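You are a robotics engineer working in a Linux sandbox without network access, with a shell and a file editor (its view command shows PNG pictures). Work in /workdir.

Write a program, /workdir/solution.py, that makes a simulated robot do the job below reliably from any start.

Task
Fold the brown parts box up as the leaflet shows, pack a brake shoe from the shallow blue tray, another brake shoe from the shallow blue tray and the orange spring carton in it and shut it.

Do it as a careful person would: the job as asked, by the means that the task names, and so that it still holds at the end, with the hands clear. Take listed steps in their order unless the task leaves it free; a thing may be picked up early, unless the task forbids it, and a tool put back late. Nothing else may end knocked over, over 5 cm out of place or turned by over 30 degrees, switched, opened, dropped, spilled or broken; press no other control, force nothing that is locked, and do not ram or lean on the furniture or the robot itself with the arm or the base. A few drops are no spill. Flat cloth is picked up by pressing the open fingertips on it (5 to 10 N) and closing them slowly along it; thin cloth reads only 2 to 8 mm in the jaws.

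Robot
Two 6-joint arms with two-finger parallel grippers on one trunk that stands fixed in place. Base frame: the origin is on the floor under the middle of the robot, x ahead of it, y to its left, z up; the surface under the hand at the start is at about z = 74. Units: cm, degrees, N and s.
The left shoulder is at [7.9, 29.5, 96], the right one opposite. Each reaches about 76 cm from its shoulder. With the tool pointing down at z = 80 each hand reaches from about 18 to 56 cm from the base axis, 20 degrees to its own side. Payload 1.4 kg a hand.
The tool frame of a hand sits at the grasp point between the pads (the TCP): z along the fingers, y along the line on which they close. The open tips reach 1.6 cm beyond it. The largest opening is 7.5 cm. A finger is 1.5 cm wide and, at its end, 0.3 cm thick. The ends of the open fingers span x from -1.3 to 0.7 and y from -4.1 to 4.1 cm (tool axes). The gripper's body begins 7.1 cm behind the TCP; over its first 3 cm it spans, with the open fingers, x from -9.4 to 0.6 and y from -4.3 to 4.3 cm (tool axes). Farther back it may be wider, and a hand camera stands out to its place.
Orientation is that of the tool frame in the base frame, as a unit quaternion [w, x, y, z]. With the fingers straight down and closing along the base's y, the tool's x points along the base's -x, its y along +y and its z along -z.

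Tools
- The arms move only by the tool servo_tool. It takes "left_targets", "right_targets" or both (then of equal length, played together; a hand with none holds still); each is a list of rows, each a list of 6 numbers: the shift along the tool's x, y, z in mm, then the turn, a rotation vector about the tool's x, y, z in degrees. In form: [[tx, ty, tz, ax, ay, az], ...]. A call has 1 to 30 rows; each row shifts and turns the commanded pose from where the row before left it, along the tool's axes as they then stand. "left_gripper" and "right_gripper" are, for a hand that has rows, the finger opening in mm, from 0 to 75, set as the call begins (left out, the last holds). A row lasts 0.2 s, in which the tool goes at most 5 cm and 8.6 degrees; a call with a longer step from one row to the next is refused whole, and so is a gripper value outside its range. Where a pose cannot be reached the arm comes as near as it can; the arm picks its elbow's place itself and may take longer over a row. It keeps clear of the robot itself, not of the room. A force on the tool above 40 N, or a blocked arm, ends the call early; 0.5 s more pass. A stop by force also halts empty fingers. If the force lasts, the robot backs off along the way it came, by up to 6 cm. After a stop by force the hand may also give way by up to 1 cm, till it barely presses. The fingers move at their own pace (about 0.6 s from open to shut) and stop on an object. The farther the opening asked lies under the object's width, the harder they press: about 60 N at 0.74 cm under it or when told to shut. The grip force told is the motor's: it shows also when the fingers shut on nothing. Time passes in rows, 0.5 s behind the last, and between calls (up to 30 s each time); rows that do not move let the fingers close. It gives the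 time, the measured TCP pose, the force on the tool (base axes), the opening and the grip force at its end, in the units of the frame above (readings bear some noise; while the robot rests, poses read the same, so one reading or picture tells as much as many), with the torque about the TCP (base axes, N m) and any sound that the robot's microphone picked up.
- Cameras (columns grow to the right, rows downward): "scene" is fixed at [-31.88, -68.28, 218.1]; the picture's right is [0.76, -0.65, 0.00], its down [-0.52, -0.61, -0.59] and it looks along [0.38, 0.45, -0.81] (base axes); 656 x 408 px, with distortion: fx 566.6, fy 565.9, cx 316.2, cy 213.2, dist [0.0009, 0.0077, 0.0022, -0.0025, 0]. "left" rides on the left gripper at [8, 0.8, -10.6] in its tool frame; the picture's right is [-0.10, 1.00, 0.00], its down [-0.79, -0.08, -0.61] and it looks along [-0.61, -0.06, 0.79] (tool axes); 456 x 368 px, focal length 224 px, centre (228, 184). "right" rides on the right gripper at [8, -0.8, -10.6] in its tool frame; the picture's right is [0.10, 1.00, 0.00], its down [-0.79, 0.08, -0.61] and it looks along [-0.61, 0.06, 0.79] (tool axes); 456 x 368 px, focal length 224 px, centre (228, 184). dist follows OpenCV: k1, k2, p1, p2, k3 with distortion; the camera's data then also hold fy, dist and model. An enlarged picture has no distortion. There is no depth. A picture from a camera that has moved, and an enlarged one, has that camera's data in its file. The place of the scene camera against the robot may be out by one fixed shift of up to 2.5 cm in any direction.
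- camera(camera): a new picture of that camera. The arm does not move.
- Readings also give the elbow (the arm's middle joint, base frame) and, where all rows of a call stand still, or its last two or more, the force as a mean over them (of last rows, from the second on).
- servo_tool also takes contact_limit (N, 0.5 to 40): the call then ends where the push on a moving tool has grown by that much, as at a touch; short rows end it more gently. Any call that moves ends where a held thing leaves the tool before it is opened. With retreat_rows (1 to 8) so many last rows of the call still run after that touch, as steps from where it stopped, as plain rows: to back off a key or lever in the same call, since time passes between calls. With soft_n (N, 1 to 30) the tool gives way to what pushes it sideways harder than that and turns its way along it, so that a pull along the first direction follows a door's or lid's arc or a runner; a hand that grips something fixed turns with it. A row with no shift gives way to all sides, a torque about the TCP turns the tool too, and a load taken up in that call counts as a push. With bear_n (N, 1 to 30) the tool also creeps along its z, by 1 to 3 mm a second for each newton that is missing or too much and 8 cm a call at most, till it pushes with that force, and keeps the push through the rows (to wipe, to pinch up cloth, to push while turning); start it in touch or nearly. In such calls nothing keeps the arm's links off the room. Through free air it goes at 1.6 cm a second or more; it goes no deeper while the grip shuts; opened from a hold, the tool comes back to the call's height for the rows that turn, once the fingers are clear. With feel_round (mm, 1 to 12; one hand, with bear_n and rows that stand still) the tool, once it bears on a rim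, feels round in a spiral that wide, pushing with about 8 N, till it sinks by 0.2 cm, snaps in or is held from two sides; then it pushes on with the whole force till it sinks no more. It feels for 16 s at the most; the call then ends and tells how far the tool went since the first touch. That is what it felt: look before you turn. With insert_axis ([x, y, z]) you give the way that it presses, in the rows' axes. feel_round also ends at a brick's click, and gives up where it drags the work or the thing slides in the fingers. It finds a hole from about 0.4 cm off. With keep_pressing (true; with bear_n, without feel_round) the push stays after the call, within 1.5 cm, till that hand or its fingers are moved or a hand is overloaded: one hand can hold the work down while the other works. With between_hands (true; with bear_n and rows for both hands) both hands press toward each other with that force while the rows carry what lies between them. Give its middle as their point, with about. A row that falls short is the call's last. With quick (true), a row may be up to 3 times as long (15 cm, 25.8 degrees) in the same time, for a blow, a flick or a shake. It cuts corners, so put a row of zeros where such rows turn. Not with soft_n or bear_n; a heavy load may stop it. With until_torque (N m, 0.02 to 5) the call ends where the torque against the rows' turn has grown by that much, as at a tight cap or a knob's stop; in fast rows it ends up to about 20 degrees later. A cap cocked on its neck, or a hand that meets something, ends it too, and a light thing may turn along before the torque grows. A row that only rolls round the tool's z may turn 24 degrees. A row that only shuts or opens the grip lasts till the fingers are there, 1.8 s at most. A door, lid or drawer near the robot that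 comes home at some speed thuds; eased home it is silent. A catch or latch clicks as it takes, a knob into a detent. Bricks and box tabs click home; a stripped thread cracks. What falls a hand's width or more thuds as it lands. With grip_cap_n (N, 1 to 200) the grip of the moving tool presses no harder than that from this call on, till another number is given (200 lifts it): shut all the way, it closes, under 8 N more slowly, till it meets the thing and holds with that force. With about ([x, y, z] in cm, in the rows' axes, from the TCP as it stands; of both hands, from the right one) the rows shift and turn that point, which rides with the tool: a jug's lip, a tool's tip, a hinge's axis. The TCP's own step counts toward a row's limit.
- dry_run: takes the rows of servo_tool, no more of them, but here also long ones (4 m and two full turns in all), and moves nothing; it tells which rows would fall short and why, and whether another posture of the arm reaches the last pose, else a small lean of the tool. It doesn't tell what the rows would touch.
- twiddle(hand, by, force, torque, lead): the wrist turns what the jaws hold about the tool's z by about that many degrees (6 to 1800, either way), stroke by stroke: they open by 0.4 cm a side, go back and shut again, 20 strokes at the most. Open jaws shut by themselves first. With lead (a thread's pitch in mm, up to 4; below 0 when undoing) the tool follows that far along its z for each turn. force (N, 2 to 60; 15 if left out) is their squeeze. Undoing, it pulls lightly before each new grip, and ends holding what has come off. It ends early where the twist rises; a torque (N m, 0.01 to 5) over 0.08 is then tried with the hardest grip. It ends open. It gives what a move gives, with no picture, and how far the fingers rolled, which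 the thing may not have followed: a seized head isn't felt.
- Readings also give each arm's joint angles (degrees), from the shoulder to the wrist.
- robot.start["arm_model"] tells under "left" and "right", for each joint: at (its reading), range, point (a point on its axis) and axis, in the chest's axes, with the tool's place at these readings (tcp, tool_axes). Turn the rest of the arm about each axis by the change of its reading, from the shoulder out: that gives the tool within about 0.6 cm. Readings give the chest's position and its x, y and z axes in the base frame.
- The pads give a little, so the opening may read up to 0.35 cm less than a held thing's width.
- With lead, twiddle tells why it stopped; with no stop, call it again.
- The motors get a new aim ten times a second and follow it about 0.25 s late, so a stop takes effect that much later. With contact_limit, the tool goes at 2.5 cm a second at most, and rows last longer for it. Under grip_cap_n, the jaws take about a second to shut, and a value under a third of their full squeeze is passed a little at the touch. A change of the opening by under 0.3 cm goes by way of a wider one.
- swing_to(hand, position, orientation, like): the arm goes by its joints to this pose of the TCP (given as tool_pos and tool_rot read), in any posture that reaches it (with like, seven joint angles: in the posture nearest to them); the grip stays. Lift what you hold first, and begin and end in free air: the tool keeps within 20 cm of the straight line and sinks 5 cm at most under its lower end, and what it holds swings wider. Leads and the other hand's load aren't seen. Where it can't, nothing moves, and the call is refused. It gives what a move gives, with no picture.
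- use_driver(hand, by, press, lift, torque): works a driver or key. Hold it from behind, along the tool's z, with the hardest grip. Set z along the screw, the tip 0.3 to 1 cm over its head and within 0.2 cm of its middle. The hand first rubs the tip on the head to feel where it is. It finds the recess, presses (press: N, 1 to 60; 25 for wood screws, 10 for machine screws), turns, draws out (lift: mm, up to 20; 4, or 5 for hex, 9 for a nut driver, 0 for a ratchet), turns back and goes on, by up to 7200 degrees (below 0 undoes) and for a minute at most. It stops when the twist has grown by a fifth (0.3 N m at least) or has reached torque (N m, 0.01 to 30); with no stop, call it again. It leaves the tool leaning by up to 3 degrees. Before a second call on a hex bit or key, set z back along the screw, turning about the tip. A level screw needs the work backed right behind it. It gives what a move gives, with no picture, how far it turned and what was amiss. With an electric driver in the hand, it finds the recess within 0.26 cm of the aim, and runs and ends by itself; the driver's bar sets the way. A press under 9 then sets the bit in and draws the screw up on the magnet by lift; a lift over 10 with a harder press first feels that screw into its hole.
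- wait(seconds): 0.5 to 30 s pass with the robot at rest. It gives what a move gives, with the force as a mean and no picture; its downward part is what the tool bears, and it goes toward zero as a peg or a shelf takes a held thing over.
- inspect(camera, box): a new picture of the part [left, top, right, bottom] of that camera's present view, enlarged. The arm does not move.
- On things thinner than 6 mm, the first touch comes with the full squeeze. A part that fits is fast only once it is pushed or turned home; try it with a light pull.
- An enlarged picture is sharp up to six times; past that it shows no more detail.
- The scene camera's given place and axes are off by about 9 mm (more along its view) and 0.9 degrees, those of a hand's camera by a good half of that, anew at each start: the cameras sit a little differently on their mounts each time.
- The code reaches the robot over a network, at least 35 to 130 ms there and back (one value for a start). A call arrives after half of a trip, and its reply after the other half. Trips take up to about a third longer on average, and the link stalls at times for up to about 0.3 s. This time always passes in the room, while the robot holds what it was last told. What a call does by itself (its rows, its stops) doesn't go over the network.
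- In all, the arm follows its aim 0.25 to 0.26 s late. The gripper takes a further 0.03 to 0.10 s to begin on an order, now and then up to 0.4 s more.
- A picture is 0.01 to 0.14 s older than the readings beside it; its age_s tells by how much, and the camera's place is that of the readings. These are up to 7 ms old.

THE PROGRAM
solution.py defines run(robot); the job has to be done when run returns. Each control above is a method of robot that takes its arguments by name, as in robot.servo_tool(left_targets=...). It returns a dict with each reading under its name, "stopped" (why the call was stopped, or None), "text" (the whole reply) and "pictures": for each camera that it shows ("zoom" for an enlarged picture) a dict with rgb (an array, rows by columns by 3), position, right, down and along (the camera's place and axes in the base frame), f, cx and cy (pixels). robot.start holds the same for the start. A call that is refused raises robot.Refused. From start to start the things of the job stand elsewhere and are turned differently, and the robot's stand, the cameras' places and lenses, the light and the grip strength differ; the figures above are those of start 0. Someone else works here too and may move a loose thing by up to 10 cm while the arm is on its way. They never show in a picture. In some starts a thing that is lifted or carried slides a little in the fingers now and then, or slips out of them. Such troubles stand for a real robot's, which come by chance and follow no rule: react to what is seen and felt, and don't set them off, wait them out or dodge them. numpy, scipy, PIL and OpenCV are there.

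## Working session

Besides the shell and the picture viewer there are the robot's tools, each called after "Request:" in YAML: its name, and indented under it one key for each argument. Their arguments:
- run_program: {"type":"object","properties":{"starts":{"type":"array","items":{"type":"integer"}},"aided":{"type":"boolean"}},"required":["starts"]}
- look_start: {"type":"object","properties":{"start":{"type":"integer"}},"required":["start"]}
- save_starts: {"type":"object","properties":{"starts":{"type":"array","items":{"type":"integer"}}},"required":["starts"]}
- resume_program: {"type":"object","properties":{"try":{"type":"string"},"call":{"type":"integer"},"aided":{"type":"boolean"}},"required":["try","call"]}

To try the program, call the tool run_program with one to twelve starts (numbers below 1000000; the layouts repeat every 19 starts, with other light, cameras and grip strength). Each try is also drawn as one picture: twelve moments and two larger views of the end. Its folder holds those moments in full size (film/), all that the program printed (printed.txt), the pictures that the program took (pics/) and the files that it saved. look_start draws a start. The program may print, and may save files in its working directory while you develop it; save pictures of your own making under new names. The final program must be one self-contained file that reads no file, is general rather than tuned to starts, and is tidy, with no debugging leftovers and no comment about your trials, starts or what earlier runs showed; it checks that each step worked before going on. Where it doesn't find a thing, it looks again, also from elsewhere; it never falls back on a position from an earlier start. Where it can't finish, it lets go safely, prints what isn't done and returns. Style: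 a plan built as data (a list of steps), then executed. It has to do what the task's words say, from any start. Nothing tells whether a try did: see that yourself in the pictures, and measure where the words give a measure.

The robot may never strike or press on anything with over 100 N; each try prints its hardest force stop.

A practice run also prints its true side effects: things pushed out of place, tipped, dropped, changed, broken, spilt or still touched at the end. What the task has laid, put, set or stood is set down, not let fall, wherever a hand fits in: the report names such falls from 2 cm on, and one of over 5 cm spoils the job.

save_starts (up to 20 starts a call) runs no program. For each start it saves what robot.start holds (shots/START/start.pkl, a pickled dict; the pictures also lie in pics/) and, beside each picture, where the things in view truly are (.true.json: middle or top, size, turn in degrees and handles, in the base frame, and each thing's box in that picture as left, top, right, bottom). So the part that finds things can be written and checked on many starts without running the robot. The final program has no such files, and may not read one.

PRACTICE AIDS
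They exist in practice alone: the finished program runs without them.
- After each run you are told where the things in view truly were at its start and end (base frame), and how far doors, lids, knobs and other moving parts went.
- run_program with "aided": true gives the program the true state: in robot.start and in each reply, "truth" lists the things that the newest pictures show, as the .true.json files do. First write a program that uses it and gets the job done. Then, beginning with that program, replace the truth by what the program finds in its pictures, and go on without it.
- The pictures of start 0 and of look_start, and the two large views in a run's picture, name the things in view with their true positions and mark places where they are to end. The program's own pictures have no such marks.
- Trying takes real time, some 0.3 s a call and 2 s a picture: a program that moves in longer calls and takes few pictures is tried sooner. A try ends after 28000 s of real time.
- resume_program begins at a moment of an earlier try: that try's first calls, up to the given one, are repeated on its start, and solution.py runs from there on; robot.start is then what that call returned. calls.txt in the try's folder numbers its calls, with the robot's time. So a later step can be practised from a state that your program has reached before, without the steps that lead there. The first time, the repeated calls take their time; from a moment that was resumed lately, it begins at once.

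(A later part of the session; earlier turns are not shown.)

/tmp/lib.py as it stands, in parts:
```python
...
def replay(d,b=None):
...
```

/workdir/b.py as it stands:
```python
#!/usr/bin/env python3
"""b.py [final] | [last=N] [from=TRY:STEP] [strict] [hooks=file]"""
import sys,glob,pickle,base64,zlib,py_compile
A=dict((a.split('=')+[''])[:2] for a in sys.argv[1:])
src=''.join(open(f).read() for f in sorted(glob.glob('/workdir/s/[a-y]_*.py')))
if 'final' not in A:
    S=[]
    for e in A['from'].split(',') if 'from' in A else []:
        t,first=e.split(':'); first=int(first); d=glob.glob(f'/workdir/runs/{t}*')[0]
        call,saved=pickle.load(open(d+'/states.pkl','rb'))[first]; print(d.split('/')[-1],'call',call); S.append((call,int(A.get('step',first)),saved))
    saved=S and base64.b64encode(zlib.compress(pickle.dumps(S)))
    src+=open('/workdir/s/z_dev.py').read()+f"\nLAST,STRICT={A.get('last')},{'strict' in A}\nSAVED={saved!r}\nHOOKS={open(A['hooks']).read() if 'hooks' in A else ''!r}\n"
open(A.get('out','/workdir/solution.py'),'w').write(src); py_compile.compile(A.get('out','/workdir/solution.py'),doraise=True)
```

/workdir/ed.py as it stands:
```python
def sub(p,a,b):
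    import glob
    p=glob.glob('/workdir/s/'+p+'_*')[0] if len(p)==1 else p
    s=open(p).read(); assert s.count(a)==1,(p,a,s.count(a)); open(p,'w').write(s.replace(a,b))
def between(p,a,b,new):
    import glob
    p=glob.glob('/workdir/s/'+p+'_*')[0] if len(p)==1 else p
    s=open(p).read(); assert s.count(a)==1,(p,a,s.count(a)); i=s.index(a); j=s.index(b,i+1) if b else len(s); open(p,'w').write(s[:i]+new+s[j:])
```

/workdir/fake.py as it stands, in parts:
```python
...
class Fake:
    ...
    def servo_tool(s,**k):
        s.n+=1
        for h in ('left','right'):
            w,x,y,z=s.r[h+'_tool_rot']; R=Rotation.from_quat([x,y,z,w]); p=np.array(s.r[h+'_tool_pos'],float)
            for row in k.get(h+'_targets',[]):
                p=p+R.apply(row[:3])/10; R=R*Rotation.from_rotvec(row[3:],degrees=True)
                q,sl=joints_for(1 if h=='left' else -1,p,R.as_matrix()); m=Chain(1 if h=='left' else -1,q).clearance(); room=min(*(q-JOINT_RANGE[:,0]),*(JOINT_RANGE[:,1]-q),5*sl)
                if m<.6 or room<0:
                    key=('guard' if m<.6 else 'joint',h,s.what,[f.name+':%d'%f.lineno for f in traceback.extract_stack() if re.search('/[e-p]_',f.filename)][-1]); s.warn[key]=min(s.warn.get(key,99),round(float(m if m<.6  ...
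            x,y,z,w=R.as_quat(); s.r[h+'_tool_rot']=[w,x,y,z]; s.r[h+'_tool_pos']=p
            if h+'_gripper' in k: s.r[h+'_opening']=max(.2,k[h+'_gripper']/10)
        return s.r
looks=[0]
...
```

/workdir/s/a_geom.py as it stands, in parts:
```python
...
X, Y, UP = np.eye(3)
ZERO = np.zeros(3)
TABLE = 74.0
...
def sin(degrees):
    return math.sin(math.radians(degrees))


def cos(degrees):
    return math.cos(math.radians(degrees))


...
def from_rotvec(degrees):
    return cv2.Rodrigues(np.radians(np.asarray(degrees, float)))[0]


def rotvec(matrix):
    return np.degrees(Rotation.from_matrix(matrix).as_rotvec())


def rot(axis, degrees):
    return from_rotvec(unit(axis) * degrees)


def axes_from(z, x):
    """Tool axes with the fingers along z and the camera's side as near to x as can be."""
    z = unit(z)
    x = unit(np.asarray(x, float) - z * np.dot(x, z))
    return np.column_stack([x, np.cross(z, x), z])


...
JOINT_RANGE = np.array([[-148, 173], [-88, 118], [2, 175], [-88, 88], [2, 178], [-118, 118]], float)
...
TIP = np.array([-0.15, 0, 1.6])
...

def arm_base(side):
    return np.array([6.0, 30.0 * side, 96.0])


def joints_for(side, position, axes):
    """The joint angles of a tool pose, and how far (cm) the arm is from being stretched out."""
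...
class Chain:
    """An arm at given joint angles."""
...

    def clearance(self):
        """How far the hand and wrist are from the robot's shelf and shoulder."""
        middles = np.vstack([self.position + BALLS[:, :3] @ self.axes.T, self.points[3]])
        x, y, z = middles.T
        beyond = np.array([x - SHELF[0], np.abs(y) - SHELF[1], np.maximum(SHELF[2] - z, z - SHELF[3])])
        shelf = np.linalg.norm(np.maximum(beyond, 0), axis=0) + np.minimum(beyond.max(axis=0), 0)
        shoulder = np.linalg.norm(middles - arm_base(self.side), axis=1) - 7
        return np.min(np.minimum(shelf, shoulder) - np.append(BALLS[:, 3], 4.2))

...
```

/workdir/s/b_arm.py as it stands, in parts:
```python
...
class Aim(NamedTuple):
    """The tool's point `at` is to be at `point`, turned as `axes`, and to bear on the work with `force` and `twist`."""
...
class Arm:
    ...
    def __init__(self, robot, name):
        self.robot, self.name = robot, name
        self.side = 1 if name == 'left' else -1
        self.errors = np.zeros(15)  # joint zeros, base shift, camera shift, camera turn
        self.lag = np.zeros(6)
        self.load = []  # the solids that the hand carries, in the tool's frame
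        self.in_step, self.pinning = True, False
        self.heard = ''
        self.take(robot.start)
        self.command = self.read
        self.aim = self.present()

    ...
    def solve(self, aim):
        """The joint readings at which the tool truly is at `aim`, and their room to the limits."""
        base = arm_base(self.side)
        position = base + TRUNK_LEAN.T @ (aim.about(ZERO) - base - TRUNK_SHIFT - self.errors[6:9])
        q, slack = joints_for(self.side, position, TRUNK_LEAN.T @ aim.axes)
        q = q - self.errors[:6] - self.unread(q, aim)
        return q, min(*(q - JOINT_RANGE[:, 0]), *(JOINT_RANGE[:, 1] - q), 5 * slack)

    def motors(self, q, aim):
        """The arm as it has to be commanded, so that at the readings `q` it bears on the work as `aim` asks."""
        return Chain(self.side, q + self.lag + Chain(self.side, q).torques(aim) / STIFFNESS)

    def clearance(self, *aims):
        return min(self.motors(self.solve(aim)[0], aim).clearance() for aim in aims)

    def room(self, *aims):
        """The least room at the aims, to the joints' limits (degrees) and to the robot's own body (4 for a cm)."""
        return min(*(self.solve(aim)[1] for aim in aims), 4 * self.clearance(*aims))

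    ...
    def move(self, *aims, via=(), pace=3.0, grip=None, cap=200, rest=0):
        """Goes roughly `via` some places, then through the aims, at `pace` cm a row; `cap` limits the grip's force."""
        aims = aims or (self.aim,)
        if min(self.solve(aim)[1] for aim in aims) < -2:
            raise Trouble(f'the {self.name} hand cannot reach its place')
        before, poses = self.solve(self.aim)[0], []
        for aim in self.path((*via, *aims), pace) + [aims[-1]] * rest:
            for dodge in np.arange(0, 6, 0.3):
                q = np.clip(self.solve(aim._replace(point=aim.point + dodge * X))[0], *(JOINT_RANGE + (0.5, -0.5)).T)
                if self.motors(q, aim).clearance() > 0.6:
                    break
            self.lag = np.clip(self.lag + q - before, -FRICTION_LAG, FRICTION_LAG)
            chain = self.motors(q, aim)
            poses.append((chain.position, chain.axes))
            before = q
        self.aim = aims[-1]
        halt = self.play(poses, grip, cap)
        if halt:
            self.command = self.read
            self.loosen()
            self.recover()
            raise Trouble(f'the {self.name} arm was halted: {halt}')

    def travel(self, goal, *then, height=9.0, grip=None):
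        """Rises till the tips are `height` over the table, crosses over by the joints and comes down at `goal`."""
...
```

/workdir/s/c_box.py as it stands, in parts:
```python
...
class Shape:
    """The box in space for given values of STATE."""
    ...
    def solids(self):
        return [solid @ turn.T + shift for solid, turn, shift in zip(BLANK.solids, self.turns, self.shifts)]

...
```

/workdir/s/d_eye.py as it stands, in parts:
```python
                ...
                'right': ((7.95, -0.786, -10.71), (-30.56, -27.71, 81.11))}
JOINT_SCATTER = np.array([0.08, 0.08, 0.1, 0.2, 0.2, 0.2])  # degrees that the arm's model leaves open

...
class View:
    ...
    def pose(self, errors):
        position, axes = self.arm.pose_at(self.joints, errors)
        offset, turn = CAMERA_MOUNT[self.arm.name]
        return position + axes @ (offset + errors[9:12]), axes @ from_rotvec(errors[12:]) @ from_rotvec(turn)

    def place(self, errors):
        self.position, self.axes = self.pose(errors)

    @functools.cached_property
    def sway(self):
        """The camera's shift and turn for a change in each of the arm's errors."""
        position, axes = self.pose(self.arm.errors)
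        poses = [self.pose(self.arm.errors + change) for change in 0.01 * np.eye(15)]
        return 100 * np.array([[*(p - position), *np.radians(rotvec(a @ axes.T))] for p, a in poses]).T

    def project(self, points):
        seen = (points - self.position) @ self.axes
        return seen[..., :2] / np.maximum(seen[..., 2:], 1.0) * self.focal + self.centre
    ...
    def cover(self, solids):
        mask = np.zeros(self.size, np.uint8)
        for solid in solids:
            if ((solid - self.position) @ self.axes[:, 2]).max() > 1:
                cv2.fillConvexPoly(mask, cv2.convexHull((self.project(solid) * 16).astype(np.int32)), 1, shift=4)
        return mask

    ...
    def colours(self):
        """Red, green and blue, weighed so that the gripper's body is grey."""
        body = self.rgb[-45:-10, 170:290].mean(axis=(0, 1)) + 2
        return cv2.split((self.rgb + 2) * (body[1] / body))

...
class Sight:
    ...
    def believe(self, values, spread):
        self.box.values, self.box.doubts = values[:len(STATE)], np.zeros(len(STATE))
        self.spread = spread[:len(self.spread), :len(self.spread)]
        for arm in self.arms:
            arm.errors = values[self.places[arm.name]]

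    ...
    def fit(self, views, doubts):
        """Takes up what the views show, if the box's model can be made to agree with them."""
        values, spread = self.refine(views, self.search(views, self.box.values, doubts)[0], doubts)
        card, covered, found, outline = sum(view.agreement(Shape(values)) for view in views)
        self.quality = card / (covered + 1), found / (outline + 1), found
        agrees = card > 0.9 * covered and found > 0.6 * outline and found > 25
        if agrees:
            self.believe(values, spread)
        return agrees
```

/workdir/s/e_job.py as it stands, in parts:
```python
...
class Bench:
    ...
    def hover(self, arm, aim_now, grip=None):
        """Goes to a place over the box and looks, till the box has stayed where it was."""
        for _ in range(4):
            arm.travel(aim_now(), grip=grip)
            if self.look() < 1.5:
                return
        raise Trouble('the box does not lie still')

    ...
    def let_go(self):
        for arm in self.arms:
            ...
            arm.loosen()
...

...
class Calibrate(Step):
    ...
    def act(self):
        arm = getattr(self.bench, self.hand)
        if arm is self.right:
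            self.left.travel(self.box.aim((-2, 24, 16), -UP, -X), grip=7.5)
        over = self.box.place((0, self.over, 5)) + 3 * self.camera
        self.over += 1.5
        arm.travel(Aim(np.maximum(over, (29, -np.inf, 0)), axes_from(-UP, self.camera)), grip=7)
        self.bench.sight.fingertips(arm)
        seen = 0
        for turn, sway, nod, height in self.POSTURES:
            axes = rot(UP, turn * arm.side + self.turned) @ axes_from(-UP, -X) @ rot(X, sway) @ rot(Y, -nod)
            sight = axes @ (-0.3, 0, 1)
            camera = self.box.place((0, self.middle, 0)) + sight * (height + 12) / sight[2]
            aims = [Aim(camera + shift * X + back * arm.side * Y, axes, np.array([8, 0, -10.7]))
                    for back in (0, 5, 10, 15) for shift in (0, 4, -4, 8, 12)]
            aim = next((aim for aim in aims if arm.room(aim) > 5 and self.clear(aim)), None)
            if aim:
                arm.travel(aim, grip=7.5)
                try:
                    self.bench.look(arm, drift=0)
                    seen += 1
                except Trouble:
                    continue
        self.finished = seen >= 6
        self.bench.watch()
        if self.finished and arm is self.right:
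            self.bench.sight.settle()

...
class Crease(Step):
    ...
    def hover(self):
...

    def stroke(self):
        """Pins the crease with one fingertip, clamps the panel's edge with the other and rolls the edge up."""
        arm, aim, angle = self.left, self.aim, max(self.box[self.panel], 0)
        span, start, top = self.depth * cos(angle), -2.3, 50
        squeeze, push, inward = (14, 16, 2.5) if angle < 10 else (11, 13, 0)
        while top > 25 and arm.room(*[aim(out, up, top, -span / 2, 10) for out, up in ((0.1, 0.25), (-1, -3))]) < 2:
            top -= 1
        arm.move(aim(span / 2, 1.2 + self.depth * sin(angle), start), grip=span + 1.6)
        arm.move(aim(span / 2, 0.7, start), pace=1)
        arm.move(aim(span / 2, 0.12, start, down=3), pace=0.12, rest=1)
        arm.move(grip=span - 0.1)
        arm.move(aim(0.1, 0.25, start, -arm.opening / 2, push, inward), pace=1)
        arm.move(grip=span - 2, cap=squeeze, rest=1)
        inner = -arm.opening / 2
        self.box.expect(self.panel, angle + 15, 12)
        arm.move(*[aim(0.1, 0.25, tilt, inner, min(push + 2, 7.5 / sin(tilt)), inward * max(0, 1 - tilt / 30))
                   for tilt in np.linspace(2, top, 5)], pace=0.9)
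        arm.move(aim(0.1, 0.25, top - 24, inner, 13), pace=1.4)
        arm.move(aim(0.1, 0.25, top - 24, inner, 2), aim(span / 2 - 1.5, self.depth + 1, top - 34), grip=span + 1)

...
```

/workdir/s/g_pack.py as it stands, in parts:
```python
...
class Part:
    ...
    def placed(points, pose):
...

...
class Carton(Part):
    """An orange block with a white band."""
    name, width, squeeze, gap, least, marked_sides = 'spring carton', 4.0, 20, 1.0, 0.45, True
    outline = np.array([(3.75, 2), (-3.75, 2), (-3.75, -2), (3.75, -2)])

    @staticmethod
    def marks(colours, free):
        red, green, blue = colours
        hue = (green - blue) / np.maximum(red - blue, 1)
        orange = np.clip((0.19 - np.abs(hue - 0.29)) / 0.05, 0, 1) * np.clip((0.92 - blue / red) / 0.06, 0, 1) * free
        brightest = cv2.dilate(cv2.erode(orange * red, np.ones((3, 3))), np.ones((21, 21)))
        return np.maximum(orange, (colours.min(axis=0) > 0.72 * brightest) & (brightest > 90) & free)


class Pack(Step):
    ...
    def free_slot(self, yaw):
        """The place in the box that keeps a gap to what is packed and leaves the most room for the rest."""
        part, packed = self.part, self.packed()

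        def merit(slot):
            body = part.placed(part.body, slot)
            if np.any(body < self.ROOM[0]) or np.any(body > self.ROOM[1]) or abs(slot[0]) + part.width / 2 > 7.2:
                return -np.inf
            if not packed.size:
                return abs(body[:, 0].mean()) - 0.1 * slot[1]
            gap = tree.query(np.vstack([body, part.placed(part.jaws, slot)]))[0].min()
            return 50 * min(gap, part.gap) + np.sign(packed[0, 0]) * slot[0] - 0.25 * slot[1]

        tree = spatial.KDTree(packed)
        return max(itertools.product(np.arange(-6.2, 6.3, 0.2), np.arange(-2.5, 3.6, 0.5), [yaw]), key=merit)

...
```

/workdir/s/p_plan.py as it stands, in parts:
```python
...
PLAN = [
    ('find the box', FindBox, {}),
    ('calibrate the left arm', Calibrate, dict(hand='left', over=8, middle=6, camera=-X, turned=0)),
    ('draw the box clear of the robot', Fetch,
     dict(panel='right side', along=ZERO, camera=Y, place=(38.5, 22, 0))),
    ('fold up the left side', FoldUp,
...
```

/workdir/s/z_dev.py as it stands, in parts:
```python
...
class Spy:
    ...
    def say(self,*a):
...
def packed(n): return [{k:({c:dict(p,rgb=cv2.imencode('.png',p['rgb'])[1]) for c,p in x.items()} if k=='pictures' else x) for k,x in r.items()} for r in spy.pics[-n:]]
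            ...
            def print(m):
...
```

```bash
cd /workdir && sed -n '/STEP 10/,/STEP 15/p' runs/091_start49/log.txt | cut -c1-150; ./tr.py 091_start49 240 262 "lfe LS L R r" | cut -c1-190
```

```text
[239] STEP 10 turn in the left front ear t=488/533
[243]   look [37.9 23.  -0.2] e[ 0.8 -0.1  0.1] q0.99,0.91,173
[254]   look [37.8 23.3 -0.6] e[ 0.8  0.2 -0.1] lfe=44 q1.00,0.87,114
[262]   look [38.1 23.5  3.9] e[ 0.8  0.2 -0.1] LS=85 lfe=80 q1.00,0.94,155
[262] STEP 11 roll the front wall over and lock its tabs t=547/615
[266]   look [38.1 23.3  3.9] e[ 0.8  0.  -0.2] q1.00,0.97,250
[294]    HEARD click, click
[302]   look [38.1 23.5  3.8] e[ 0.8  0.3 -0. ] LS=89 rfe=90 lfe=89 FW=88 WT=84(-3) IW=97(+4) q1.00,0.97,470
[302] STEP 12 fold up the left wing t=628/699
[306]   look [38.1 23.3  3.6] e[ 0.8  0.1 -0.3] RS=90 IW=96(+4) q1.00,0.98,428
[309]    held 1.75
[314]   look [38.7 20.2  0.2] e[ 0.8  0.1 -0.1] IW=96(+4) q1.00,0.99,398
[318]   look [38.6 20.3  0.2] e[ 0.7  0.2 -0.3] q1.00,0.98,360
[330]   look [38.6 20.3  0. ] e[0.7 0.2 0. ] q1.00,0.98,360
[342]   look [38.7 20.2 -0.2] e[0.7 0.2 0.1] q1.00,0.96,339
[354]   look [38.7 20.3 -0.4] e[ 0.7  0.2 -0.4] q1.00,0.95,331
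[366]   look [38.7 20.3 -0.4] e[ 0.7  0.2 -0.1] q1.00,0.96,331
[378]   look [38.7 20.3 -0.4] e[0.7 0.2 0.1] q1.00,0.95,328
[390]   look [38.7 20.4 -0.4] e[0.7 0.3 0.1] q1.00,0.95,328
[402]   look [38.7 20.4 -0.2] e[0.7 0.2 0.1] lw=3 q1.00,0.96,347
[414]   look [38.7 20.4 -0.1] e[ 0.6  0.2 -0.1] lw=27 q1.00,0.97,352
[426]   look [38.7 20.4  0. ] e[0.7 0.2 0. ] lw=39 q1.00,0.96,354
[430]    held 1.84
[439]   look [36.6 19.6 -0.8] e[ 0.7  0.1 -0.2] lw=90 q1.00,0.91,367
[439] STEP 13 fold up the right wing t=892/999
[442]   look [36.7 19.5 -0.9] e[0.8 0.  0. ] q1.00,0.92,337
[454]   look [36.6 19.5 -0.5] e[0.8 0.1 0. ] rw=21(-2) q1.00,0.91,339
[466]   look [36.5 19.4 -0. ] e[ 0.7  0.1 -0. ] rw=38 q1.00,0.91,340
[478]   look [36.4 19.3  0.8] e[ 0.7  0.1 -0.4] rw=61 lw=94(+4) q1.00,0.91,339
[481]    held 1.69
[490]   look [37.5 18.8 -0.5] e[0.7 0.  0. ] rw=90 q1.00,0.87,357
[490] STEP 14 break in the flap t=986/1111
[493]   look [37.5 19.  -0.4] e[0.7 0.2 0.1] lw=91 q0.99,0.90,424
[505]   look [37.6 18.5 -0.3] e[0.7 0.1 0. ] flap=22 q0.99,0.94,432
[517]   look [37.6 18.2 -0.3] e[ 0.7  0.2 -0. ] flap=39 q0.99,0.95,434
[517] STEP 15 raise the back wall and lid t=1032/1168
240 lift_off:831 37.1 23.1 -0.3  | -21 87 |L 5.8 -9.1 11.4 d 0.1 -0.1 -0.1 o7.5 r -0 0 -0 |R -7.5 -14.2 4.3 d 0.2 -0.0 -0.2 o0.0 r -0 0 -0
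241 hold:1129 37.1 23.1 -0.3  | -21 87 |L 5.8 -9.1 11.4 d 0.1 -0.1 -0.1 o7.5 r -0 0 -0 |R -5.0 -28.0 12.0 d 0.0 0.2 0.0 o7.5 r 0 0 0
244 hold:823 37.1 23.1 -0.3  | -21 87 |L 0.0 3.5 0.9 d 0.1 -0.0 -0.1 o7.5 r 0 -0 -0 |R -5.1 -28.0 12.0 d 0.1 0.2 0.0 o7.5 r 0 0 0
245 hold:825 37.1 23.1 -0.3  | -21 86 |L 0.0 3.5 0.3 d 0.0 0.0 0.3 o7.5 r -0 0 -0 |R -5.1 -28.0 12.0 d 0.1 0.2 0.0 o7.5 r 0 0 0
246 act:1148 37.1 23.1 -0.3  | -21 86 |L 0.0 3.5 0.3 d 0.0 0.0 0.3 o7.5 r -0 0 -0 |R -11.3 -12.7 2.5 d -0.1 0.0 0.1 o6.2 r 0 0 2
247 act:1150 37.1 23.1 -0.3  | -15 81 |L 0.0 3.5 0.3 d -0.0 0.0 0.3 o7.5 r -0 0 -0 |R -11.3 -12.7 2.5 d 0.1 -0.6 -0.3 o2.2 r -1 0 1
248 act:1151 37.0 23.1 -0.5  | 27 78 |L 0.0 3.5 0.3 d -0.0 0.0 0.3 o7.5 r -0 0 -0 |R -11.3 -12.7 2.5 d 3.0 -0.6 0.3 o0.4 r -1 -5 -1
249 act:1156 37.0 23.1 -0.5  | 86 86 |L 0.0 3.5 0.3 d -0.0 0.0 0.3 o7.5 r -0 0 -0 |R -5.6 -9.0 2.9 d 0.8 0.1 -0.1 o0.2 r 0 -1 -1
250 act:1157 37.0 23.1 -0.5  | 86 86 |L 0.0 3.5 0.3 d -0.0 0.0 0.3 o7.5 r -0 0 -0 |R -5.6 -9.0 2.9 d 0.8 0.1 -0.1 o0.2 r 1 -1 -1
251 act:1158 37.0 23.1 -0.5  | 44 86 |L 0.0 3.5 0.3 d -0.0 0.0 0.3 o7.5 r -0 0 -0 |R -6.9 -11.9 2.8 d 0.6 -0.4 -0.1 o0.2 r -1 -1 0
252 act:1159 37.0 23.1 -0.5  | 44 86 |L 0.0 3.5 0.3 d -0.0 0.0 0.3 o7.5 r -0 0 -0 |R -7.3 -11.9 7.8 d 0.3 -0.1 -0.0 o2.0 r -0 -1 0
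253 act:1160 37.0 23.1 -0.5  | 44 86 |L 0.0 3.5 0.3 d -0.0 0.0 0.3 o7.5 r -0 0 -0 |R -7.5 -11.9 11.3 d 0.1 -0.0 -0.1 o7.5 r -0 -0 0
255 act:1148 37.0 23.1 -0.5  | 44 86 |L 0.1 3.3 0.3 d -0.0 0.0 0.3 o7.5 r -0 0 -0 |R -6.9 -11.8 2.9 d 0.1 -0.0 0.2 o3.5 r 0 -0 0
256 act:1151 37.0 23.1 -0.5  | 45 86 |L 0.1 3.3 0.3 d -0.0 0.0 0.3 o7.5 r -0 0 -0 |R -6.9 -11.8 2.9 d 0.1 0.0 0.2 o0.2 r 0 -0 0
257 act:1156 37.3 23.3 3.6  | 134 87 |L 0.1 3.3 0.3 d -0.1 0.1 0.4 o7.5 r -1 -0 -0 |R -7.6 -5.3 2.8 d 1.3 -0.8 0.2 o0.2 r 1 1 -8
258 act:1157 37.3 23.3 4.0  | 134 87 |L 0.1 3.3 0.3 d -0.2 0.1 0.4 o7.5 r -1 -0 -0 |R -7.6 -5.3 2.8 d 1.3 -0.8 0.2 o0.2 r 1 1 -8
259 act:1158 37.3 23.3 4.0  | 82 85 |L 0.1 3.3 0.3 d -0.2 0.1 0.3 o7.5 r -1 -0 0 |R -5.6 -9.1 2.9 d 0.8 -0.5 0.3 o0.2 r -1 -1 -0
260 act:1159 37.3 23.3 4.0  | 80 85 |L 0.1 3.3 0.3 d -0.2 0.1 0.3 o7.5 r -1 0 0 |R -6.0 -9.1 7.9 d 0.4 -0.1 0.0 o2.0 r -0 -1 0
261 act:1160 37.3 23.3 4.0  | 80 85 |L 0.1 3.3 0.3 d -0.2 0.1 0.3 o7.5 r -1 0 0 |R -6.2 -9.1 11.4 d 0.2 -0.3 -0.4 o7.5 r -1 -0 0
```

```bash
cd /workdir && ./tr.py 091_start49 319 327 "lw r F" | cut -c1-190; echo;  ./tr.py 091_start49 391 399 "lw r F" | cut -c1-190; echo; ./tr.py 091_start49 443 451 "rw r F" | cut -c1-190; grep -c . runs/091_start42/log.txt; sed -n '/STEP 12/,/STEP 14/p' runs/091_start42/log.txt | cut -c1-100; grep -h "STEP [345] " runs/091_start*/log.txt | cut -d' ' -f1,3 | tr '\n' ' '
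```

```text
319 stroke:984 37.9 20.1 0.5  | -0 |L -11.4 23.9 1.2 d 0.1 -0.1 -0.0 o5.8 F 1 0 0 r -0 0 -0
320 stroke:985 37.9 20.1 0.5  | -0 |L -11.4 23.9 0.7 d 0.0 -0.1 -0.1 o5.8 F -1 -2 2 r -0 0 -0
321 stroke:986 37.9 20.1 0.5  | -0 |L -11.4 23.9 0.1 d -0.1 -0.2 -0.0 o5.8 F 0 0 4 r -0 0 -0
322 stroke:987 37.9 20.1 0.0  | 1 |L -11.4 23.9 0.1 d 0.1 -0.1 -0.0 o4.2 F -0 1 4 r 0 -0 -0
323 stroke:988 37.9 20.1 0.0  | 0 |L -9.3 23.9 0.2 d 0.1 -0.1 -0.1 o4.1 F -2 0 15 r -0 -0 -0
324 stroke:989 37.9 20.1 0.0  | 0 |L -9.3 23.9 0.2 d 0.1 -0.1 -0.1 o4.0 F -2 -0 15 r 0 0 -0
325 stroke:992 37.9 20.1 0.2  | 0 |L -9.3 23.9 0.2 d 0.6 -0.0 -0.5 o2.2 F -3 -2 9 r 0 -1 0
326 stroke:994 37.9 20.1 0.2  | 0 |L -9.3 23.9 0.2 d 0.7 0.0 -0.3 o2.2 F 3 0 9 r 0 -1 0
327 stroke:995 37.9 20.1 0.2  | 0 |L -9.9 23.9 5.2 d 0.1 -0.0 0.0 o5.2 F 1 1 -1 r 0 0 -0

391 stroke:984 38.0 20.1 -0.5  | 0 |L -11.4 23.9 1.2 d 0.0 -0.2 0.0 o5.8 F 1 0 0 r -0 0 0
392 stroke:985 38.0 20.1 -0.5  | 0 |L -11.4 23.9 0.7 d -0.0 -0.2 0.0 o5.8 F -0 -0 2 r -0 0 0
393 stroke:986 38.0 20.1 -0.5  | 0 |L -11.4 23.9 0.1 d -0.1 -0.3 -0.0 o5.8 F -1 0 5 r 0 0 -0
394 stroke:987 38.1 20.1 -0.3  | 1 |L -11.4 23.9 0.1 d 0.0 -0.2 -0.0 o4.2 F 0 0 3 r -0 0 0
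395 stroke:988 38.1 20.1 -0.3  | 0 |L -9.4 23.9 0.2 d 0.0 -0.2 -0.1 o4.1 F -2 -0 16 r -0 0 -0
396 stroke:989 38.1 20.1 -0.3  | 0 |L -9.4 23.9 0.2 d 0.1 -0.2 -0.1 o4.1 F -2 1 17 r -0 -0 -0
397 stroke:992 38.0 20.2 -0.2  | 5 |L -9.4 23.9 0.2 d 0.5 -0.1 -0.5 o2.2 F -1 -1 8 r 1 -1 1
398 stroke:994 38.0 20.2 -0.2  | 5 |L -9.4 23.9 0.2 d 0.7 -0.1 -0.3 o2.3 F 2 -0 11 r 0 -1 1
399 stroke:995 38.0 20.2 -0.2  | 5 |L -9.9 23.9 5.2 d -0.1 -0.2 -0.2 o5.2 F 0 -0 -1 r 0 1 -0

443 stroke:984 35.9 19.5 -0.9  | -1 |L 11.4 23.9 1.2 d 0.1 -0.0 0.0 o5.8 F -2 0 1 r 0 -0 0
444 stroke:985 35.9 19.5 -0.9  | -1 |L 11.4 23.9 0.7 d 0.2 -0.0 0.1 o5.8 F 1 -0 1 r 0 -0 0
445 stroke:986 35.9 19.5 -0.9  | 0 |L 11.4 23.9 0.1 d -0.1 0.1 -0.1 o5.8 F -3 -2 4 r 1 1 0
446 stroke:987 35.8 19.4 -0.5  | 2 |L 11.4 23.9 0.1 d -0.2 -0.1 -0.0 o4.1 F -0 -0 3 r 0 1 0
447 stroke:988 35.8 19.4 -0.5  | 1 |L 9.3 23.9 0.2 d -0.3 0.0 -0.1 o4.1 F -1 -1 17 r 1 1 1
448 stroke:989 35.8 19.4 -0.5  | 1 |L 9.3 23.9 0.2 d -0.3 0.0 -0.0 o4.1 F 3 1 16 r 0 1 1
449 stroke:992 35.8 19.4 -0.4  | 53 |L 9.3 23.9 0.2 d -0.3 -0.0 0.1 o3.9 F -0 0 12 r -0 1 1
450 stroke:994 35.8 19.4 -0.5  | 29 |L 9.3 23.9 0.2 d -0.2 -0.1 0.1 o3.9 F -0 0 13 r -0 0 0
451 stroke:995 35.8 19.4 -0.4  | 23 |L 9.9 23.9 5.2 d -0.1 -0.1 0.0 o5.2 F -0 0 -2 r 0 0 0
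113
[327] STEP 12 fold up the left wing t=670/743
[331]   look [37.7 23.4  6. ] e[-0.6  0.2  0.3] RS=90 q1.00,0.97,438
[334]    held 1.77
[339]   look [38.3 20.2  0.1] e[-0.6  0.4  0.5] q1.00,0.97,404
[343]   look [38.2 20.2  0.1] e[-0.7  0.4  0.1] q1.00,0.96,361
[355]   look [38.  20.3  0.4] e[-0.8  0.4  0.4] q1.00,0.97,375
[367]   look [38.  20.4  0.7] e[-0.7  0.4  0.7] lw=22 q1.00,0.96,371
[379]   look [37.9 20.5  1.1] e[-0.7  0.4  0.2] lw=36 q1.00,0.97,380
[396]   look [37.3 20.3  0.4] e[-0.7  0.4  0.4] lw=60 q1.00,0.95,350
[399]    held 1.67
[408]   look [35.  19.9  0. ] e[-0.6  0.4  0.2] lw=90 q1.00,0.92,389
[408] STEP 13 fold up the right wing t=809/904
[411]   look [35.  19.8 -0.1] e[-0.6  0.3  0.4] q1.00,0.92,353
[423]   look [34.9 19.7  0.8] e[-0.5  0.3  0.8] rw=12(-2) q1.00,0.92,358
[435]   look [34.7 19.7  1.3] e[-0.6  0.4  0.4] rw=33(-2) q1.00,0.91,366
[450]   look [34.7 19.6  3. ] e[-0.6  0.3  0.5] rw=59 q1.00,0.91,365
[453]    held 1.67
[462]   look [35.5 18.9 -1. ] e[-0.6  0.3  0.5] rw=89 q1.00,0.90,369
[462] STEP 14 break in the flap t=905/1017
[76] 3 [132] 4 [163] 5 [76] 3 [144] 4 [171] 5 [69] 3 [133] 4 [160] 5 [28] 3 [94] 4 [146] 5 [67] 3 [119] 4 [149] 5 [28] 3 [95] 4 [146] 5 
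```

```bash
cd /workdir && python3 - <<'E'
from ed import *
# colour balance fixed by the card
sub('b',"        self.heard = ''\n        self.take","        self.heard, self.balance = '', None\n        self.take")
between('d','''        """Red, green and blue, weighed so''','''    @functools.cached_property
    def tint''','''        """Red, green and blue without the camera's cast; till that is known from the card, the gripper counts as grey."""
        body = self.rgb[-45:-10, 170:290].mean(axis=(0, 1)) + 2
        return cv2.split((self.rgb + 2) * (body[1] / body if self.arm.balance is None else self.arm.balance))

    def learn_cast(self, shape):
        inside = cv2.erode(self.cover(shape.solids()), np.ones((15, 15))) * self.free > 0
        if self.arm.balance is None and inside.sum() > 8000:
            cast = (np.median(self.rgb[inside], axis=0) + 2) / CARD_COLOUR
            self.arm.balance = np.float32(cast[1] / cast)

''')
sub('d',"JOINT_SCATTER =","CARD_COLOUR = (1.21, 1, 0.745)\nJOINT_SCATTER =")
sub('d',"""            self.believe(values, spread)
        return agrees""","""            self.believe(values, spread)
            for view in views:
                view.learn_cast(Shape(values))
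        return agrees""")
# guard with the opening
between('a','BALLS = ','\n\ndef arm_base','''# What the robot keeps clear of itself: middles and radii; y counts in half openings of the jaws.
BALLS = np.array([(8.2, 0, -12, 1.8), (-3.8, 0, -17, 2.7), (-7.5, 0, -7.9, 3.9), (-1.7, 0, -7.1, 3.7)]
                 + [(x, side, z, radius) for side in (1, -1)
                    for x, z, radius in ((-7.5, -7.9, 3.4), (-1.7, -7.1, 3.2), (-0.55, -2.9, 1.8), (0, 1, 0.6))])
''')
sub('a',"def clearance(self):","def clearance(self, opening):")
sub('a',"BALLS[:, :3] @ self.axes.T","BALLS[:, :3] * (1, opening / 2, 1) @ self.axes.T")
sub('b',"def clearance(self, *aims):\n        return min(self.motors(self.solve(aim)[0], aim).clearance() for","def clearance(self, *aims, grip=0.3):\n        return min(self.motors(self.solve(aim)[0], aim).clearance(grip) for")
sub('b',"def room(self, *aims):","def room(self, *aims, grip=0.3):")
sub('b',"4 * self.clearance(*aims))","4 * self.clearance(*aims, grip=grip))")
sub('b',"self.motors(q, aim).clearance() > 0.6","self.motors(q, aim).clearance(max(self.opening, grip or 0)) > 0.4")
sub('e',"(-1, -3))]) < 2","(-1, -3))], grip=span) < 2")
sub('e',"arm.room(aim) > 5 and self.clear","arm.room(aim, grip=7.5) > 5 and self.clear")
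E
sed -i 's/,q).clearance(); room/,q).clearance(max(s.r[h+"_opening"],k.get(h+"_gripper",0)\/10)); room/; s/m<\.6/m<.4/g' fake.py; cp lib.py /tmp/lib.py
cat > /tmp/a.py <<'E'
exec(open('/workdir/lib.py').read())
for t in ['091_start%d'%s for s in (38,53,56)]:
    o=[]
    for d in looks(t)[2:14:4]:
        b,V=replay(d); v=V[0]; m=cv2.erode(v.cover(Shape(b.box.values).solids()),np.ones((15,15)))*v.free>0
        c=np.median(np.dstack(v.colours)[m],0); o.append(c/c[1])
    print(np.array(o).round(3).tolist())
E
python3 /tmp/a.py; python3 fake.py "[0,11]"
```

```text
[[1.1959999799728394, 1.0, 0.7319999933242798], [1.190000057220459, 1.0, 0.7400000095367432], [1.1929999589920044, 1.0, 0.734000027179718]]
[[1.2009999752044678, 1.0, 0.7279999852180481], [1.1959999799728394, 1.0, 0.7429999709129333], [1.187000036239624, 1.0, 0.7390000224113464]]
[[1.1970000267028809, 1.0, 0.734000027179718], [1.1959999799728394, 1.0, 0.7419999837875366], [1.184000015258789, 1.0, 0.7459999918937683]]
0 416 10 8 [ 34. -13.] p8 x[-0. -9.] u-4.2 v-1.0 y-25; [ 44. -13.] p8 x[-1.  9.] u-1.0 v-1.5 y-22; [ 23. -13.] p0 x[-0. -9.] u-5.2 v-2.5 y-14; {('guard', 'left', 'turn in the left back ear', 'act:45'): 0.2, ('guard', 'right', 'pack the spring carton', 'pick_up:158'): 0.1, ('guard', 'right', 'pack the spring carton', 'pick_up:159'): 0.1}
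11 408 10 9 [ 48. -12.] p12 x[-2. -8.] u-4.2 v-1.0 y-25; [ 58. -13.] p24 x[-1. -8.] u0.6 v-1.0 y-30; [38. -9.] p20 x[-2. -8.] u5.0 v-2.5 y-23; {('guard', 'left', 'turn in the left back ear', 'act:45'): 0.4}
```

```bash
cd /workdir && python3 - <<'E'
from ed import *
sub('d',"(1.21, 1, 0.745)","(1.195, 1, 0.737)")
between('g',"            if not packed.size:\n","        tree = spatial","""            gap = tree.query(np.vstack([body, part.placed(part.jaws, slot)]))[0].min()
            return 50 * min(gap, part.gap) + (body[:, 0].mean() - slot[0]) * slot[0] - 0.25 * slot[1]

""")
sub('g',"4.0, 20, 1.0, 0.45","4.0, 20, 1.4, 0.45")
E
cat > exp/k1.py <<'E'
class Force(Fetch):
    def done(s): return s.finished
class Exp(Crease):
    def act(s):
        arm,aim=s.left,s.aim; span=s.depth; s.hover()
        T=[(-2.3,14,16,18,2.5),(-3.8,14,16,18,2.5),(-1,14,16,18,2.5),(-2.3,17,16,21,2.5),(-2.3,17,18,21,5),(-2.3,14,16,21,5),(-2.3,20,18,24,2.5),(-3.8,17,16,21,2.5),(-2.3,14,16,18,0),(-2.3,12,16,18,2.5),(-2.3,14,16,18,2.5)]
        for start,squeeze,push,p2,inward in T:
          try:
            arm.move(aim(span/2,1.2,start),grip=span+1.6)
            arm.move(aim(span/2,.7,start),pace=1)
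            arm.move(aim(span/2,.12,start,down=3),pace=.12,rest=1)
            arm.move(grip=span-.1)
            arm.move(aim(.1,.25,start,-arm.opening/2,push,inward),pace=1); o0=arm.opening
            arm.move(grip=span-2,cap=squeeze,rest=1); o1=arm.opening; g=spy.last['left_grip_force']; a0=spy.T[s.panel]['now']
            inner=-arm.opening/2
            arm.move(*[aim(.1,.25,t,inner,p2,inward*max(0,1-t/30)) for t in (2,12)],pace=.9)
            spy.say('X',start,squeeze,push,p2,inward,'open',o0,o1,arm.opening,'g',g,'ang',a0,spy.T[s.panel]['now'])
            arm.move(aim(.1,.25,0,inner,13),aim(.1,.25,0,inner,2),pace=1.4)
            arm.move(aim(span/2,2,0),grip=span+1.6)
          except Trouble as e: spy.say('X',start,squeeze,push,p2,inward,str(e)[:80]); s.bench.let_go()
          s.hover()
        s.finished=True
class Probe(Step):
    def act(s):
        b=s.bench; L=b.left; rng=np.random.default_rng(int(b.found_x*1000)); out=[]
        b.right.travel(Aim(np.array([30,-40,97.]),axes_from(-UP,-X)))
        for G in (7.5,3.5):
          L.travel(Aim(np.array([36,22,92.]),axes_from(-UP,-X)),grip=G); L.move(rest=3); n0=len(out)
          while len(out)<n0+70:
            k=len(out)%3
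            if k==0: R=rot(UP,rng.uniform(-25,25))@axes_from((-sin(t:=rng.uniform(-50,30)),0,-cos(t)),Y*rng.choice([1,-1]))
            else: R=from_rotvec([*rng.normal(0,12,2),0])@rot(UP,rng.uniform(-115,115))@axes_from(-UP,-X)
            p=np.array([36,rng.uniform(10,50),TABLE+rng.uniform(0,3 if k==0 else 10)]); tcp=p-R@TIP
            def ok(x):
                q,sl=joints_for(1,tcp+X*(x-36),R); return min(*(q-JOINT_RANGE[:,0]),*(JOINT_RANGE[:,1]-q),5*sl)>1
            m=lambda x:Chain(1,joints_for(1,tcp+X*(x-36),R)[0]).clearance(G)
            xs=[x for x in np.arange(40,12,-1.) if ok(x) and -5<m(x)<5]
            if len(xs)<5 or m(xs[0])<2.5 or m(xs[-1])>-2: continue
            a,c=tcp+X*(xs[0]-36),tcp+X*(xs[-1]-36); p0,R0=L.command
            rows=[[*(R0.T@(a-p0)*10),*rotvec(R0.T@R)],[*(R.T@(c-a)*10),0,0,0]]
            out.append((a,c,R,G,spy.r.dry_run(left_targets=[[float(v) for v in w] for w in rows])['text']))
        pickle.dump(out,open('guard.pkl','wb')); s.finished=True
PLAN[2:]=[('fetch',Force,dict(panel='right side',along=ZERO,camera=Y,place=(38.5,20,0))),('lw',Exp,dict(panel='left lid wing',along=Y,camera=-Y)),('probe',Probe,{})]
E
./b.py hooks=exp/k1.py strict
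```

```text
(no output)
```

Request:
run_program:
  starts: [49,42,53]
  aided: true

```text
start 49: the program ran to its end; ended at 259 s after 155 calls; force stops 0; side effects: kit box on the floor; picture: runs/092_start49/film.png
truly, at the start (base frame, cm): brown parts box middle [45.2, 24.8, 74.1], turned 31.0 degrees; brake shoe middle [47.0, -11.4, 75.4], turned -106.0 degrees; brown parts box inside top [45.1, 25.0, 74.3], turned 31.0 degrees; brake shoe middle [56.3, -13.4, 75.4], turned -99.0 degrees; orange spring carton middle [37.7, -9.4, 75.4], turned -106.0 degrees; green t-shirt middle [45.5, -48.3, 79.3], its own corners (two of the hem, then the upper outer ends) [[52.1, -47.4, 74.6], [50.9, -44.8, 74.5], [54.2, -48.5, 74.5], [47.7, -37.7, 79.8]], the middle of its top edge [42.3, -44.6, 84.7], 11% lying open; brown parts box left side middle [34.8, 18.5, 74.1], turned to 0.0 degrees (shut 90.0, open 0.0); brown parts box left front ear middle [40.9, 8.5, 74.1], turned to -0.0 degrees (shut 90.0, open 0.0); brown parts box left back ear middle [28.7, 28.4, 74.1], turned to 0.0 degrees (shut 90.0, open 0.0); large white tub middle [58.5, -49.0, 78.2], turned -90.0 degrees; brown parts box front wall middle [51.3, 14.8, 74.1], turned to -0.0 degrees (shut 90.0, open 0.0); brown parts box back wall middle [39.1, 34.9, 74.1], turned to -0.0 degrees (shut 90.0, open 0.0); brown parts box wall top middle [52.8, 12.4, 74.1], turned to -0.0 degrees (shut 90.0, open 0.0); brown parts box inner wall middle [54.3, 10.0, 74.1], turned to -0.0 degrees (shut 90.0, open 0.0); brown parts box left lid wing middle [23.5, 38.9, 74.1], turned to 0.0 degrees (shut 90.0, open 0.0); red t-shirt middle [69.3, -48.4, 79.3], its own corners (two of the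 hem, then the upper outer ends) [[68.4, -41.9, 74.6], [65.8, -43.1, 74.5], [69.5, -39.8, 74.5], [58.7, -46.3, 79.8]], the middle of its top edge [65.6, -51.7, 84.7], 11% lying open
truly, at the end (base frame, cm): brown parts box middle [18.8, 43.7, 0.2], turned 0.0 degrees; brake shoe middle [47.0, -11.4, 75.4], turned -106.0 degrees; brown parts box inside top [18.8, 43.9, 0.3], turned 0.0 degrees; brake shoe middle [56.3, -13.4, 75.4], turned -99.0 degrees; orange spring carton middle [37.7, -9.4, 75.4], turned -106.0 degrees; shallow blue tray middle [47.0, -11.4, 74.5], turned -102.0 degrees; green t-shirt middle [45.5, -48.3, 79.3], its own corners (two of the hem, then the upper outer ends) [[52.1, -47.4, 74.6], [50.9, -44.8, 74.5], [54.2, -48.5, 74.5], [47.7, -37.7, 79.8]], the middle of its top edge [42.3, -44.6, 84.7], 11% lying open
truly, parts that move: brown parts box left side turns from 90 (shut) to 0 (open) degrees: 0 at the start, 0 to 1 on the way, 0.7 at the end; brown parts box left front ear turns from 90 (shut) to 0 (open) degrees: -0 at the start, -0 to -0 on the way, 0 at the end; brown parts box left back ear turns from 90 (shut) to 0 (open) degrees: 0 at the start, 0 to 0.2 on the way, 0.1 at the end; brown parts box front wall turns from 90 (shut) to 0 (open) degrees: -0 at the start, -0 to 0.1 on the way, 0 at the end; brown parts box back wall turns from 90 (shut) to 0 (open) degrees: -0 at the start, -1.3 to 0.1 on the way, -0.1 at the end; brown parts box wall top turns from 90 (shut) to 0 (open) degrees: -0 at the start, -0 to -0 on the way, 0 at the end; brown parts box inner wall turns from 90 (shut) to 0 (open) degrees: -0 at the start, -0 to -0 on the way, 0 at the end; brown parts box left lid wing turns from 90 (shut) to 0 (open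) degrees: 0 at the start, -1.1 to 15.6 on the way, 2.7 at the end

start 42: the program ran to its end; ended at 115 s after 69 calls; force stops 1, the hardest at 40 N; side effects: kit box right side is still touched; picture: runs/092_start42/film.png
truly, at the start (base frame, cm): brown parts box middle [35.9, 16.4, 74.1], turned -12.0 degrees; brake shoe middle [27.2, -23.4, 75.4], turned 88.0 degrees; brown parts box inside top [36.0, 16.6, 74.3], turned -12.0 degrees; brake shoe middle [36.7, -24.3, 75.4], turned 81.0 degrees; orange spring carton middle [46.1, -25.1, 75.4], turned 81.0 degrees; green t-shirt middle [30.5, -53.3, 79.3], its own corners (two of the hem, then the upper outer ends) [[37.1, -52.4, 74.6], [35.9, -49.8, 74.5], [39.2, -53.5, 74.5], [32.7, -42.7, 79.8]], the middle of its top edge [27.3, -49.6, 84.7], 11% lying open; brown parts box front wall middle [33.6, 4.9, 74.1], turned to -0.0 degrees (shut 90.0, open 0.0); brown parts box left side middle [24.0, 18.9, 74.1], turned to 0.0 degrees (shut 90.0, open 0.0); brown parts box left front ear middle [21.6, 7.4, 74.1], turned to -0.0 degrees (shut 90.0, open 0.0); brown parts box wall top middle [33.0, 2.1, 74.1], turned to -0.0 degrees (shut 90.0, open 0.0); brown parts box inner wall middle [32.4, -0.7, 74.1], turned to -0.0 degrees (shut 90.0, open 0.0); brown parts box back wall middle [38.3, 27.9, 74.1], turned to -0.0 degrees (shut 90.0, open 0.0); brown parts box right side middle [47.9, 13.9, 74.1], turned to 0.0 degrees (shut 90.0, open 0.0); brown parts box left back ear middle [26.4, 30.3, 74.1], turned to 0.0 degrees (shut 90.0, open 0.0); brown parts box right front ear middle [45.5, 2.4, 74.1], turned to -0.0 degrees (shut 90.0, open 0.0); large white tub middle [43.5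, -54.0, 78.2], turned -90.0 degrees
truly, at the end (base frame, cm): brown parts box middle [33.6, 17.5, 75.6], turned -13.0 degrees; brake shoe middle [27.2, -23.4, 75.4], turned 88.0 degrees; brown parts box inside top [33.7, 17.6, 75.7], turned -13.0 degrees; brake shoe middle [36.7, -24.3, 75.4], turned 81.0 degrees; orange spring carton middle [46.1, -25.1, 75.4], turned 81.0 degrees; brown parts box right side middle [44.3, 15.0, 78.8], turned to 51.8 degrees (shut 90.0, open 0.0); brown parts box right back ear middle [46.9, 26.4, 78.8], turned to 0.0 degrees (shut 90.0, open 0.0); brown parts box right front ear middle [41.7, 3.6, 78.8], turned to 0.2 degrees (shut 90.0, open 0.0); brown parts box front wall middle [31.1, 6.0, 75.6], turned to 0.3 degrees (shut 90.0, open 0.0); brown parts box back wall middle [36.2, 28.9, 75.6], turned to -0.2 degrees (shut 90.0, open 0.0); brown parts box wall top middle [30.4, 3.2, 75.6], turned to -0.0 degrees (shut 90.0, open 0.0); brown parts box inner wall middle [29.8, 0.4, 75.6], turned to -0.0 degrees (shut 90.0, open 0.0); box leaflet middle [64.6, 7.6, 87.3], turned -92.0 degrees; brown parts box right lid wing middle [49.6, 37.7, 76.7], turned to 0.1 degrees (shut 90.0, open 0.0); brown parts box left side middle [21.8, 20.1, 74.4], turned to 1.0 degrees (shut 90.0, open 0.0); shallow blue tray middle [36.6, -24.3, 74.5], turned 85.0 degrees
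truly, parts that move: brown parts box front wall turns from 90 (shut) to 0 (open) degrees: -0 at the start, -0 to 0.3 on the way, 0.3 at the end; brown parts box left side turns from 90 (shut) to 0 (open) degrees: 0 at the start, 0 to 1 on the way, 1 at the end; brown parts box left front ear turns from 90 (shut) to 0 (open) degrees: -0 at the start, -0 to -0 on the way, -0 at the end; brown parts box wall top turns from 90 (shut) to 0 (open) degrees: -0 at the start, -0 to -0 on the way, -0 at the end; brown parts box inner wall turns from 90 (shut) to 0 (open) degrees: -0 at the start, -0 to -0 on the way, -0 at the end; brown parts box back wall turns from 90 (shut) to 0 (open) degrees: -0 at the start, -0.2 to 0.2 on the way, -0.2 at the end; brown parts box right side turns from 90 (shut) to 0 (open) degrees: 0 at the start, 0 to 77.5 on the way, 51.8 at the end; brown parts box left back ear turns from 90 (shut) to 0 (open) degrees: 0 at the start, 0 to 0 on the way, 0 at the end

start 53: the program ran to its end; ended at 392 s after 368 calls; force stops 0; side effects: none; picture: runs/092_start53/film.png
truly, at the start (base frame, cm): brown parts box middle [28.7, 26.6, 74.1], turned 19.0 degrees; brake shoe middle [30.4, -14.8, 75.4], turned -178.0 degrees; brown parts box inside top [28.6, 26.8, 74.3], turned 19.0 degrees; brake shoe middle [31.4, -24.2, 75.4], turned -171.0 degrees; orange spring carton middle [29.4, -5.4, 75.4], turned -178.0 degrees; shallow blue tray middle [30.4, -14.8, 74.5], turned -174.0 degrees; brown parts box front wall middle [32.5, 15.5, 74.1], turned to -0.0 degrees (shut 90.0, open 0.0); brown parts box right side middle [40.2, 30.6, 74.1], turned to 0.0 degrees (shut 90.0, open 0.0); brown parts box wall top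 middle [33.5, 12.8, 74.1], turned to -0.0 degrees (shut 90.0, open 0.0); brown parts box right front ear middle [44.0, 19.5, 74.1], turned to -0.0 degrees (shut 90.0, open 0.0); brown parts box inner wall middle [34.4, 10.1, 74.1], turned to 0.0 degrees (shut 90.0, open 0.0); brown parts box back wall middle [24.8, 37.7, 74.1], turned to -0.0 degrees (shut 90.0, open 0.0); brown parts box left side middle [17.1, 22.6, 74.1], turned to 0.0 degrees (shut 90.0, open 0.0); brown parts box left front ear middle [21.0, 11.5, 74.1], turned to -0.0 degrees (shut 90.0, open 0.0); brown parts box right back ear middle [36.4, 41.7, 74.1], turned to 0.0 degrees (shut 90.0, open 0.0); box leaflet middle [65.4, 17.6, 87.3], turned -79.0 degrees
truly, at the end (base frame, cm): brown parts box middle [36.6, 21.4, 74.2], turned -3.0 degrees; brake shoe middle [30.4, -15.1, 75.4], turned -178.0 degrees; brake shoe middle [31.4, -24.6, 75.4], turned -171.0 degrees; orange spring carton middle [29.4, -5.7, 75.4], turned -178.0 degrees; green t-shirt middle [30.5, -48.3, 79.3], its own corners (two of the hem, then the upper outer ends) [[37.1, -47.4, 74.6], [35.9, -44.8, 74.5], [39.2, -48.5, 74.5], [32.7, -37.7, 79.8]], the middle of its top edge [27.3, -44.6, 84.7], 11% lying open; brown parts box right side middle [47.7, 20.9, 76.3], turned to 57.3 degrees (shut 90.0, open 0.0); brown parts box back wall middle [37.2, 33.1, 74.2], turned to -0.0 degrees (shut 90.0, open 0.0); brown parts box front wall middle [36.1, 9.7, 74.2], turned to 0.0 degrees (shut 90.0, open 0.0); brown parts box right back ear middle [48.2, 32.6, 76.3], turned to 0.0 degrees (shut 90.0, open 0.0); brown parts box wall top middle [36.0, 6.8, 74.2], turned to 0.0 degrees (shut 90.0, open 0.0); brown parts box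 right front ear middle [47.1, 9.2, 76.3], turned to 0.2 degrees (shut 90.0, open 0.0); brown parts box inner wall middle [35.9, 4.0, 74.2], turned to -0.0 degrees (shut 90.0, open 0.0); large white tub middle [43.5, -49.0, 78.2], turned -90.0 degrees; brown parts box lid middle [37.7, 44.3, 74.1], turned to 0.0 degrees (shut 90.0, open 0.0); brown parts box left lid wing middle [26.5, 45.2, 74.2], turned to 0.0 degrees (shut 90.0, open 0.0); red t-shirt middle [54.3, -48.4, 79.3], its own corners (two of the hem, then the upper outer ends) [[53.4, -41.9, 74.6], [50.8, -43.1, 74.5], [54.5, -39.8, 74.5], [43.7, -46.3, 79.8]], the middle of its top edge [50.6, -51.7, 84.7], 11% lying open
truly, parts that move: brown parts box front wall turns from 90 (shut) to 0 (open) degrees: -0 at the start, -0 to 0.7 on the way, 0 at the end; brown parts box right side turns from 90 (shut) to 0 (open) degrees: 0 at the start, 0 to 114.1 on the way, 57.3 at the end; brown parts box wall top turns from 90 (shut) to 0 (open) degrees: -0 at the start, -0.1 to 0.1 on the way, 0 at the end; brown parts box right front ear turns from 90 (shut) to 0 (open) degrees: -0 at the start, -0 to 0.3 on the way, 0.2 at the end; brown parts box inner wall turns from 90 (shut) to 0 (open) degrees: 0 at the start, -0.1 to 0 on the way, -0 at the end; brown parts box back wall turns from 90 (shut) to 0 (open) degrees: -0 at the start, -1 to 0.3 on the way, -0 at the end; brown parts box left side turns from 90 (shut) to 0 (open) degrees: 0 at the start, 0 to 1.2 on the way, 0.7 at the end; brown parts box left front ear turns from 90 (shut) to 0 (open) degrees: -0 at the start, -0 to 0.5 on the way, 0.5 at the end
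```

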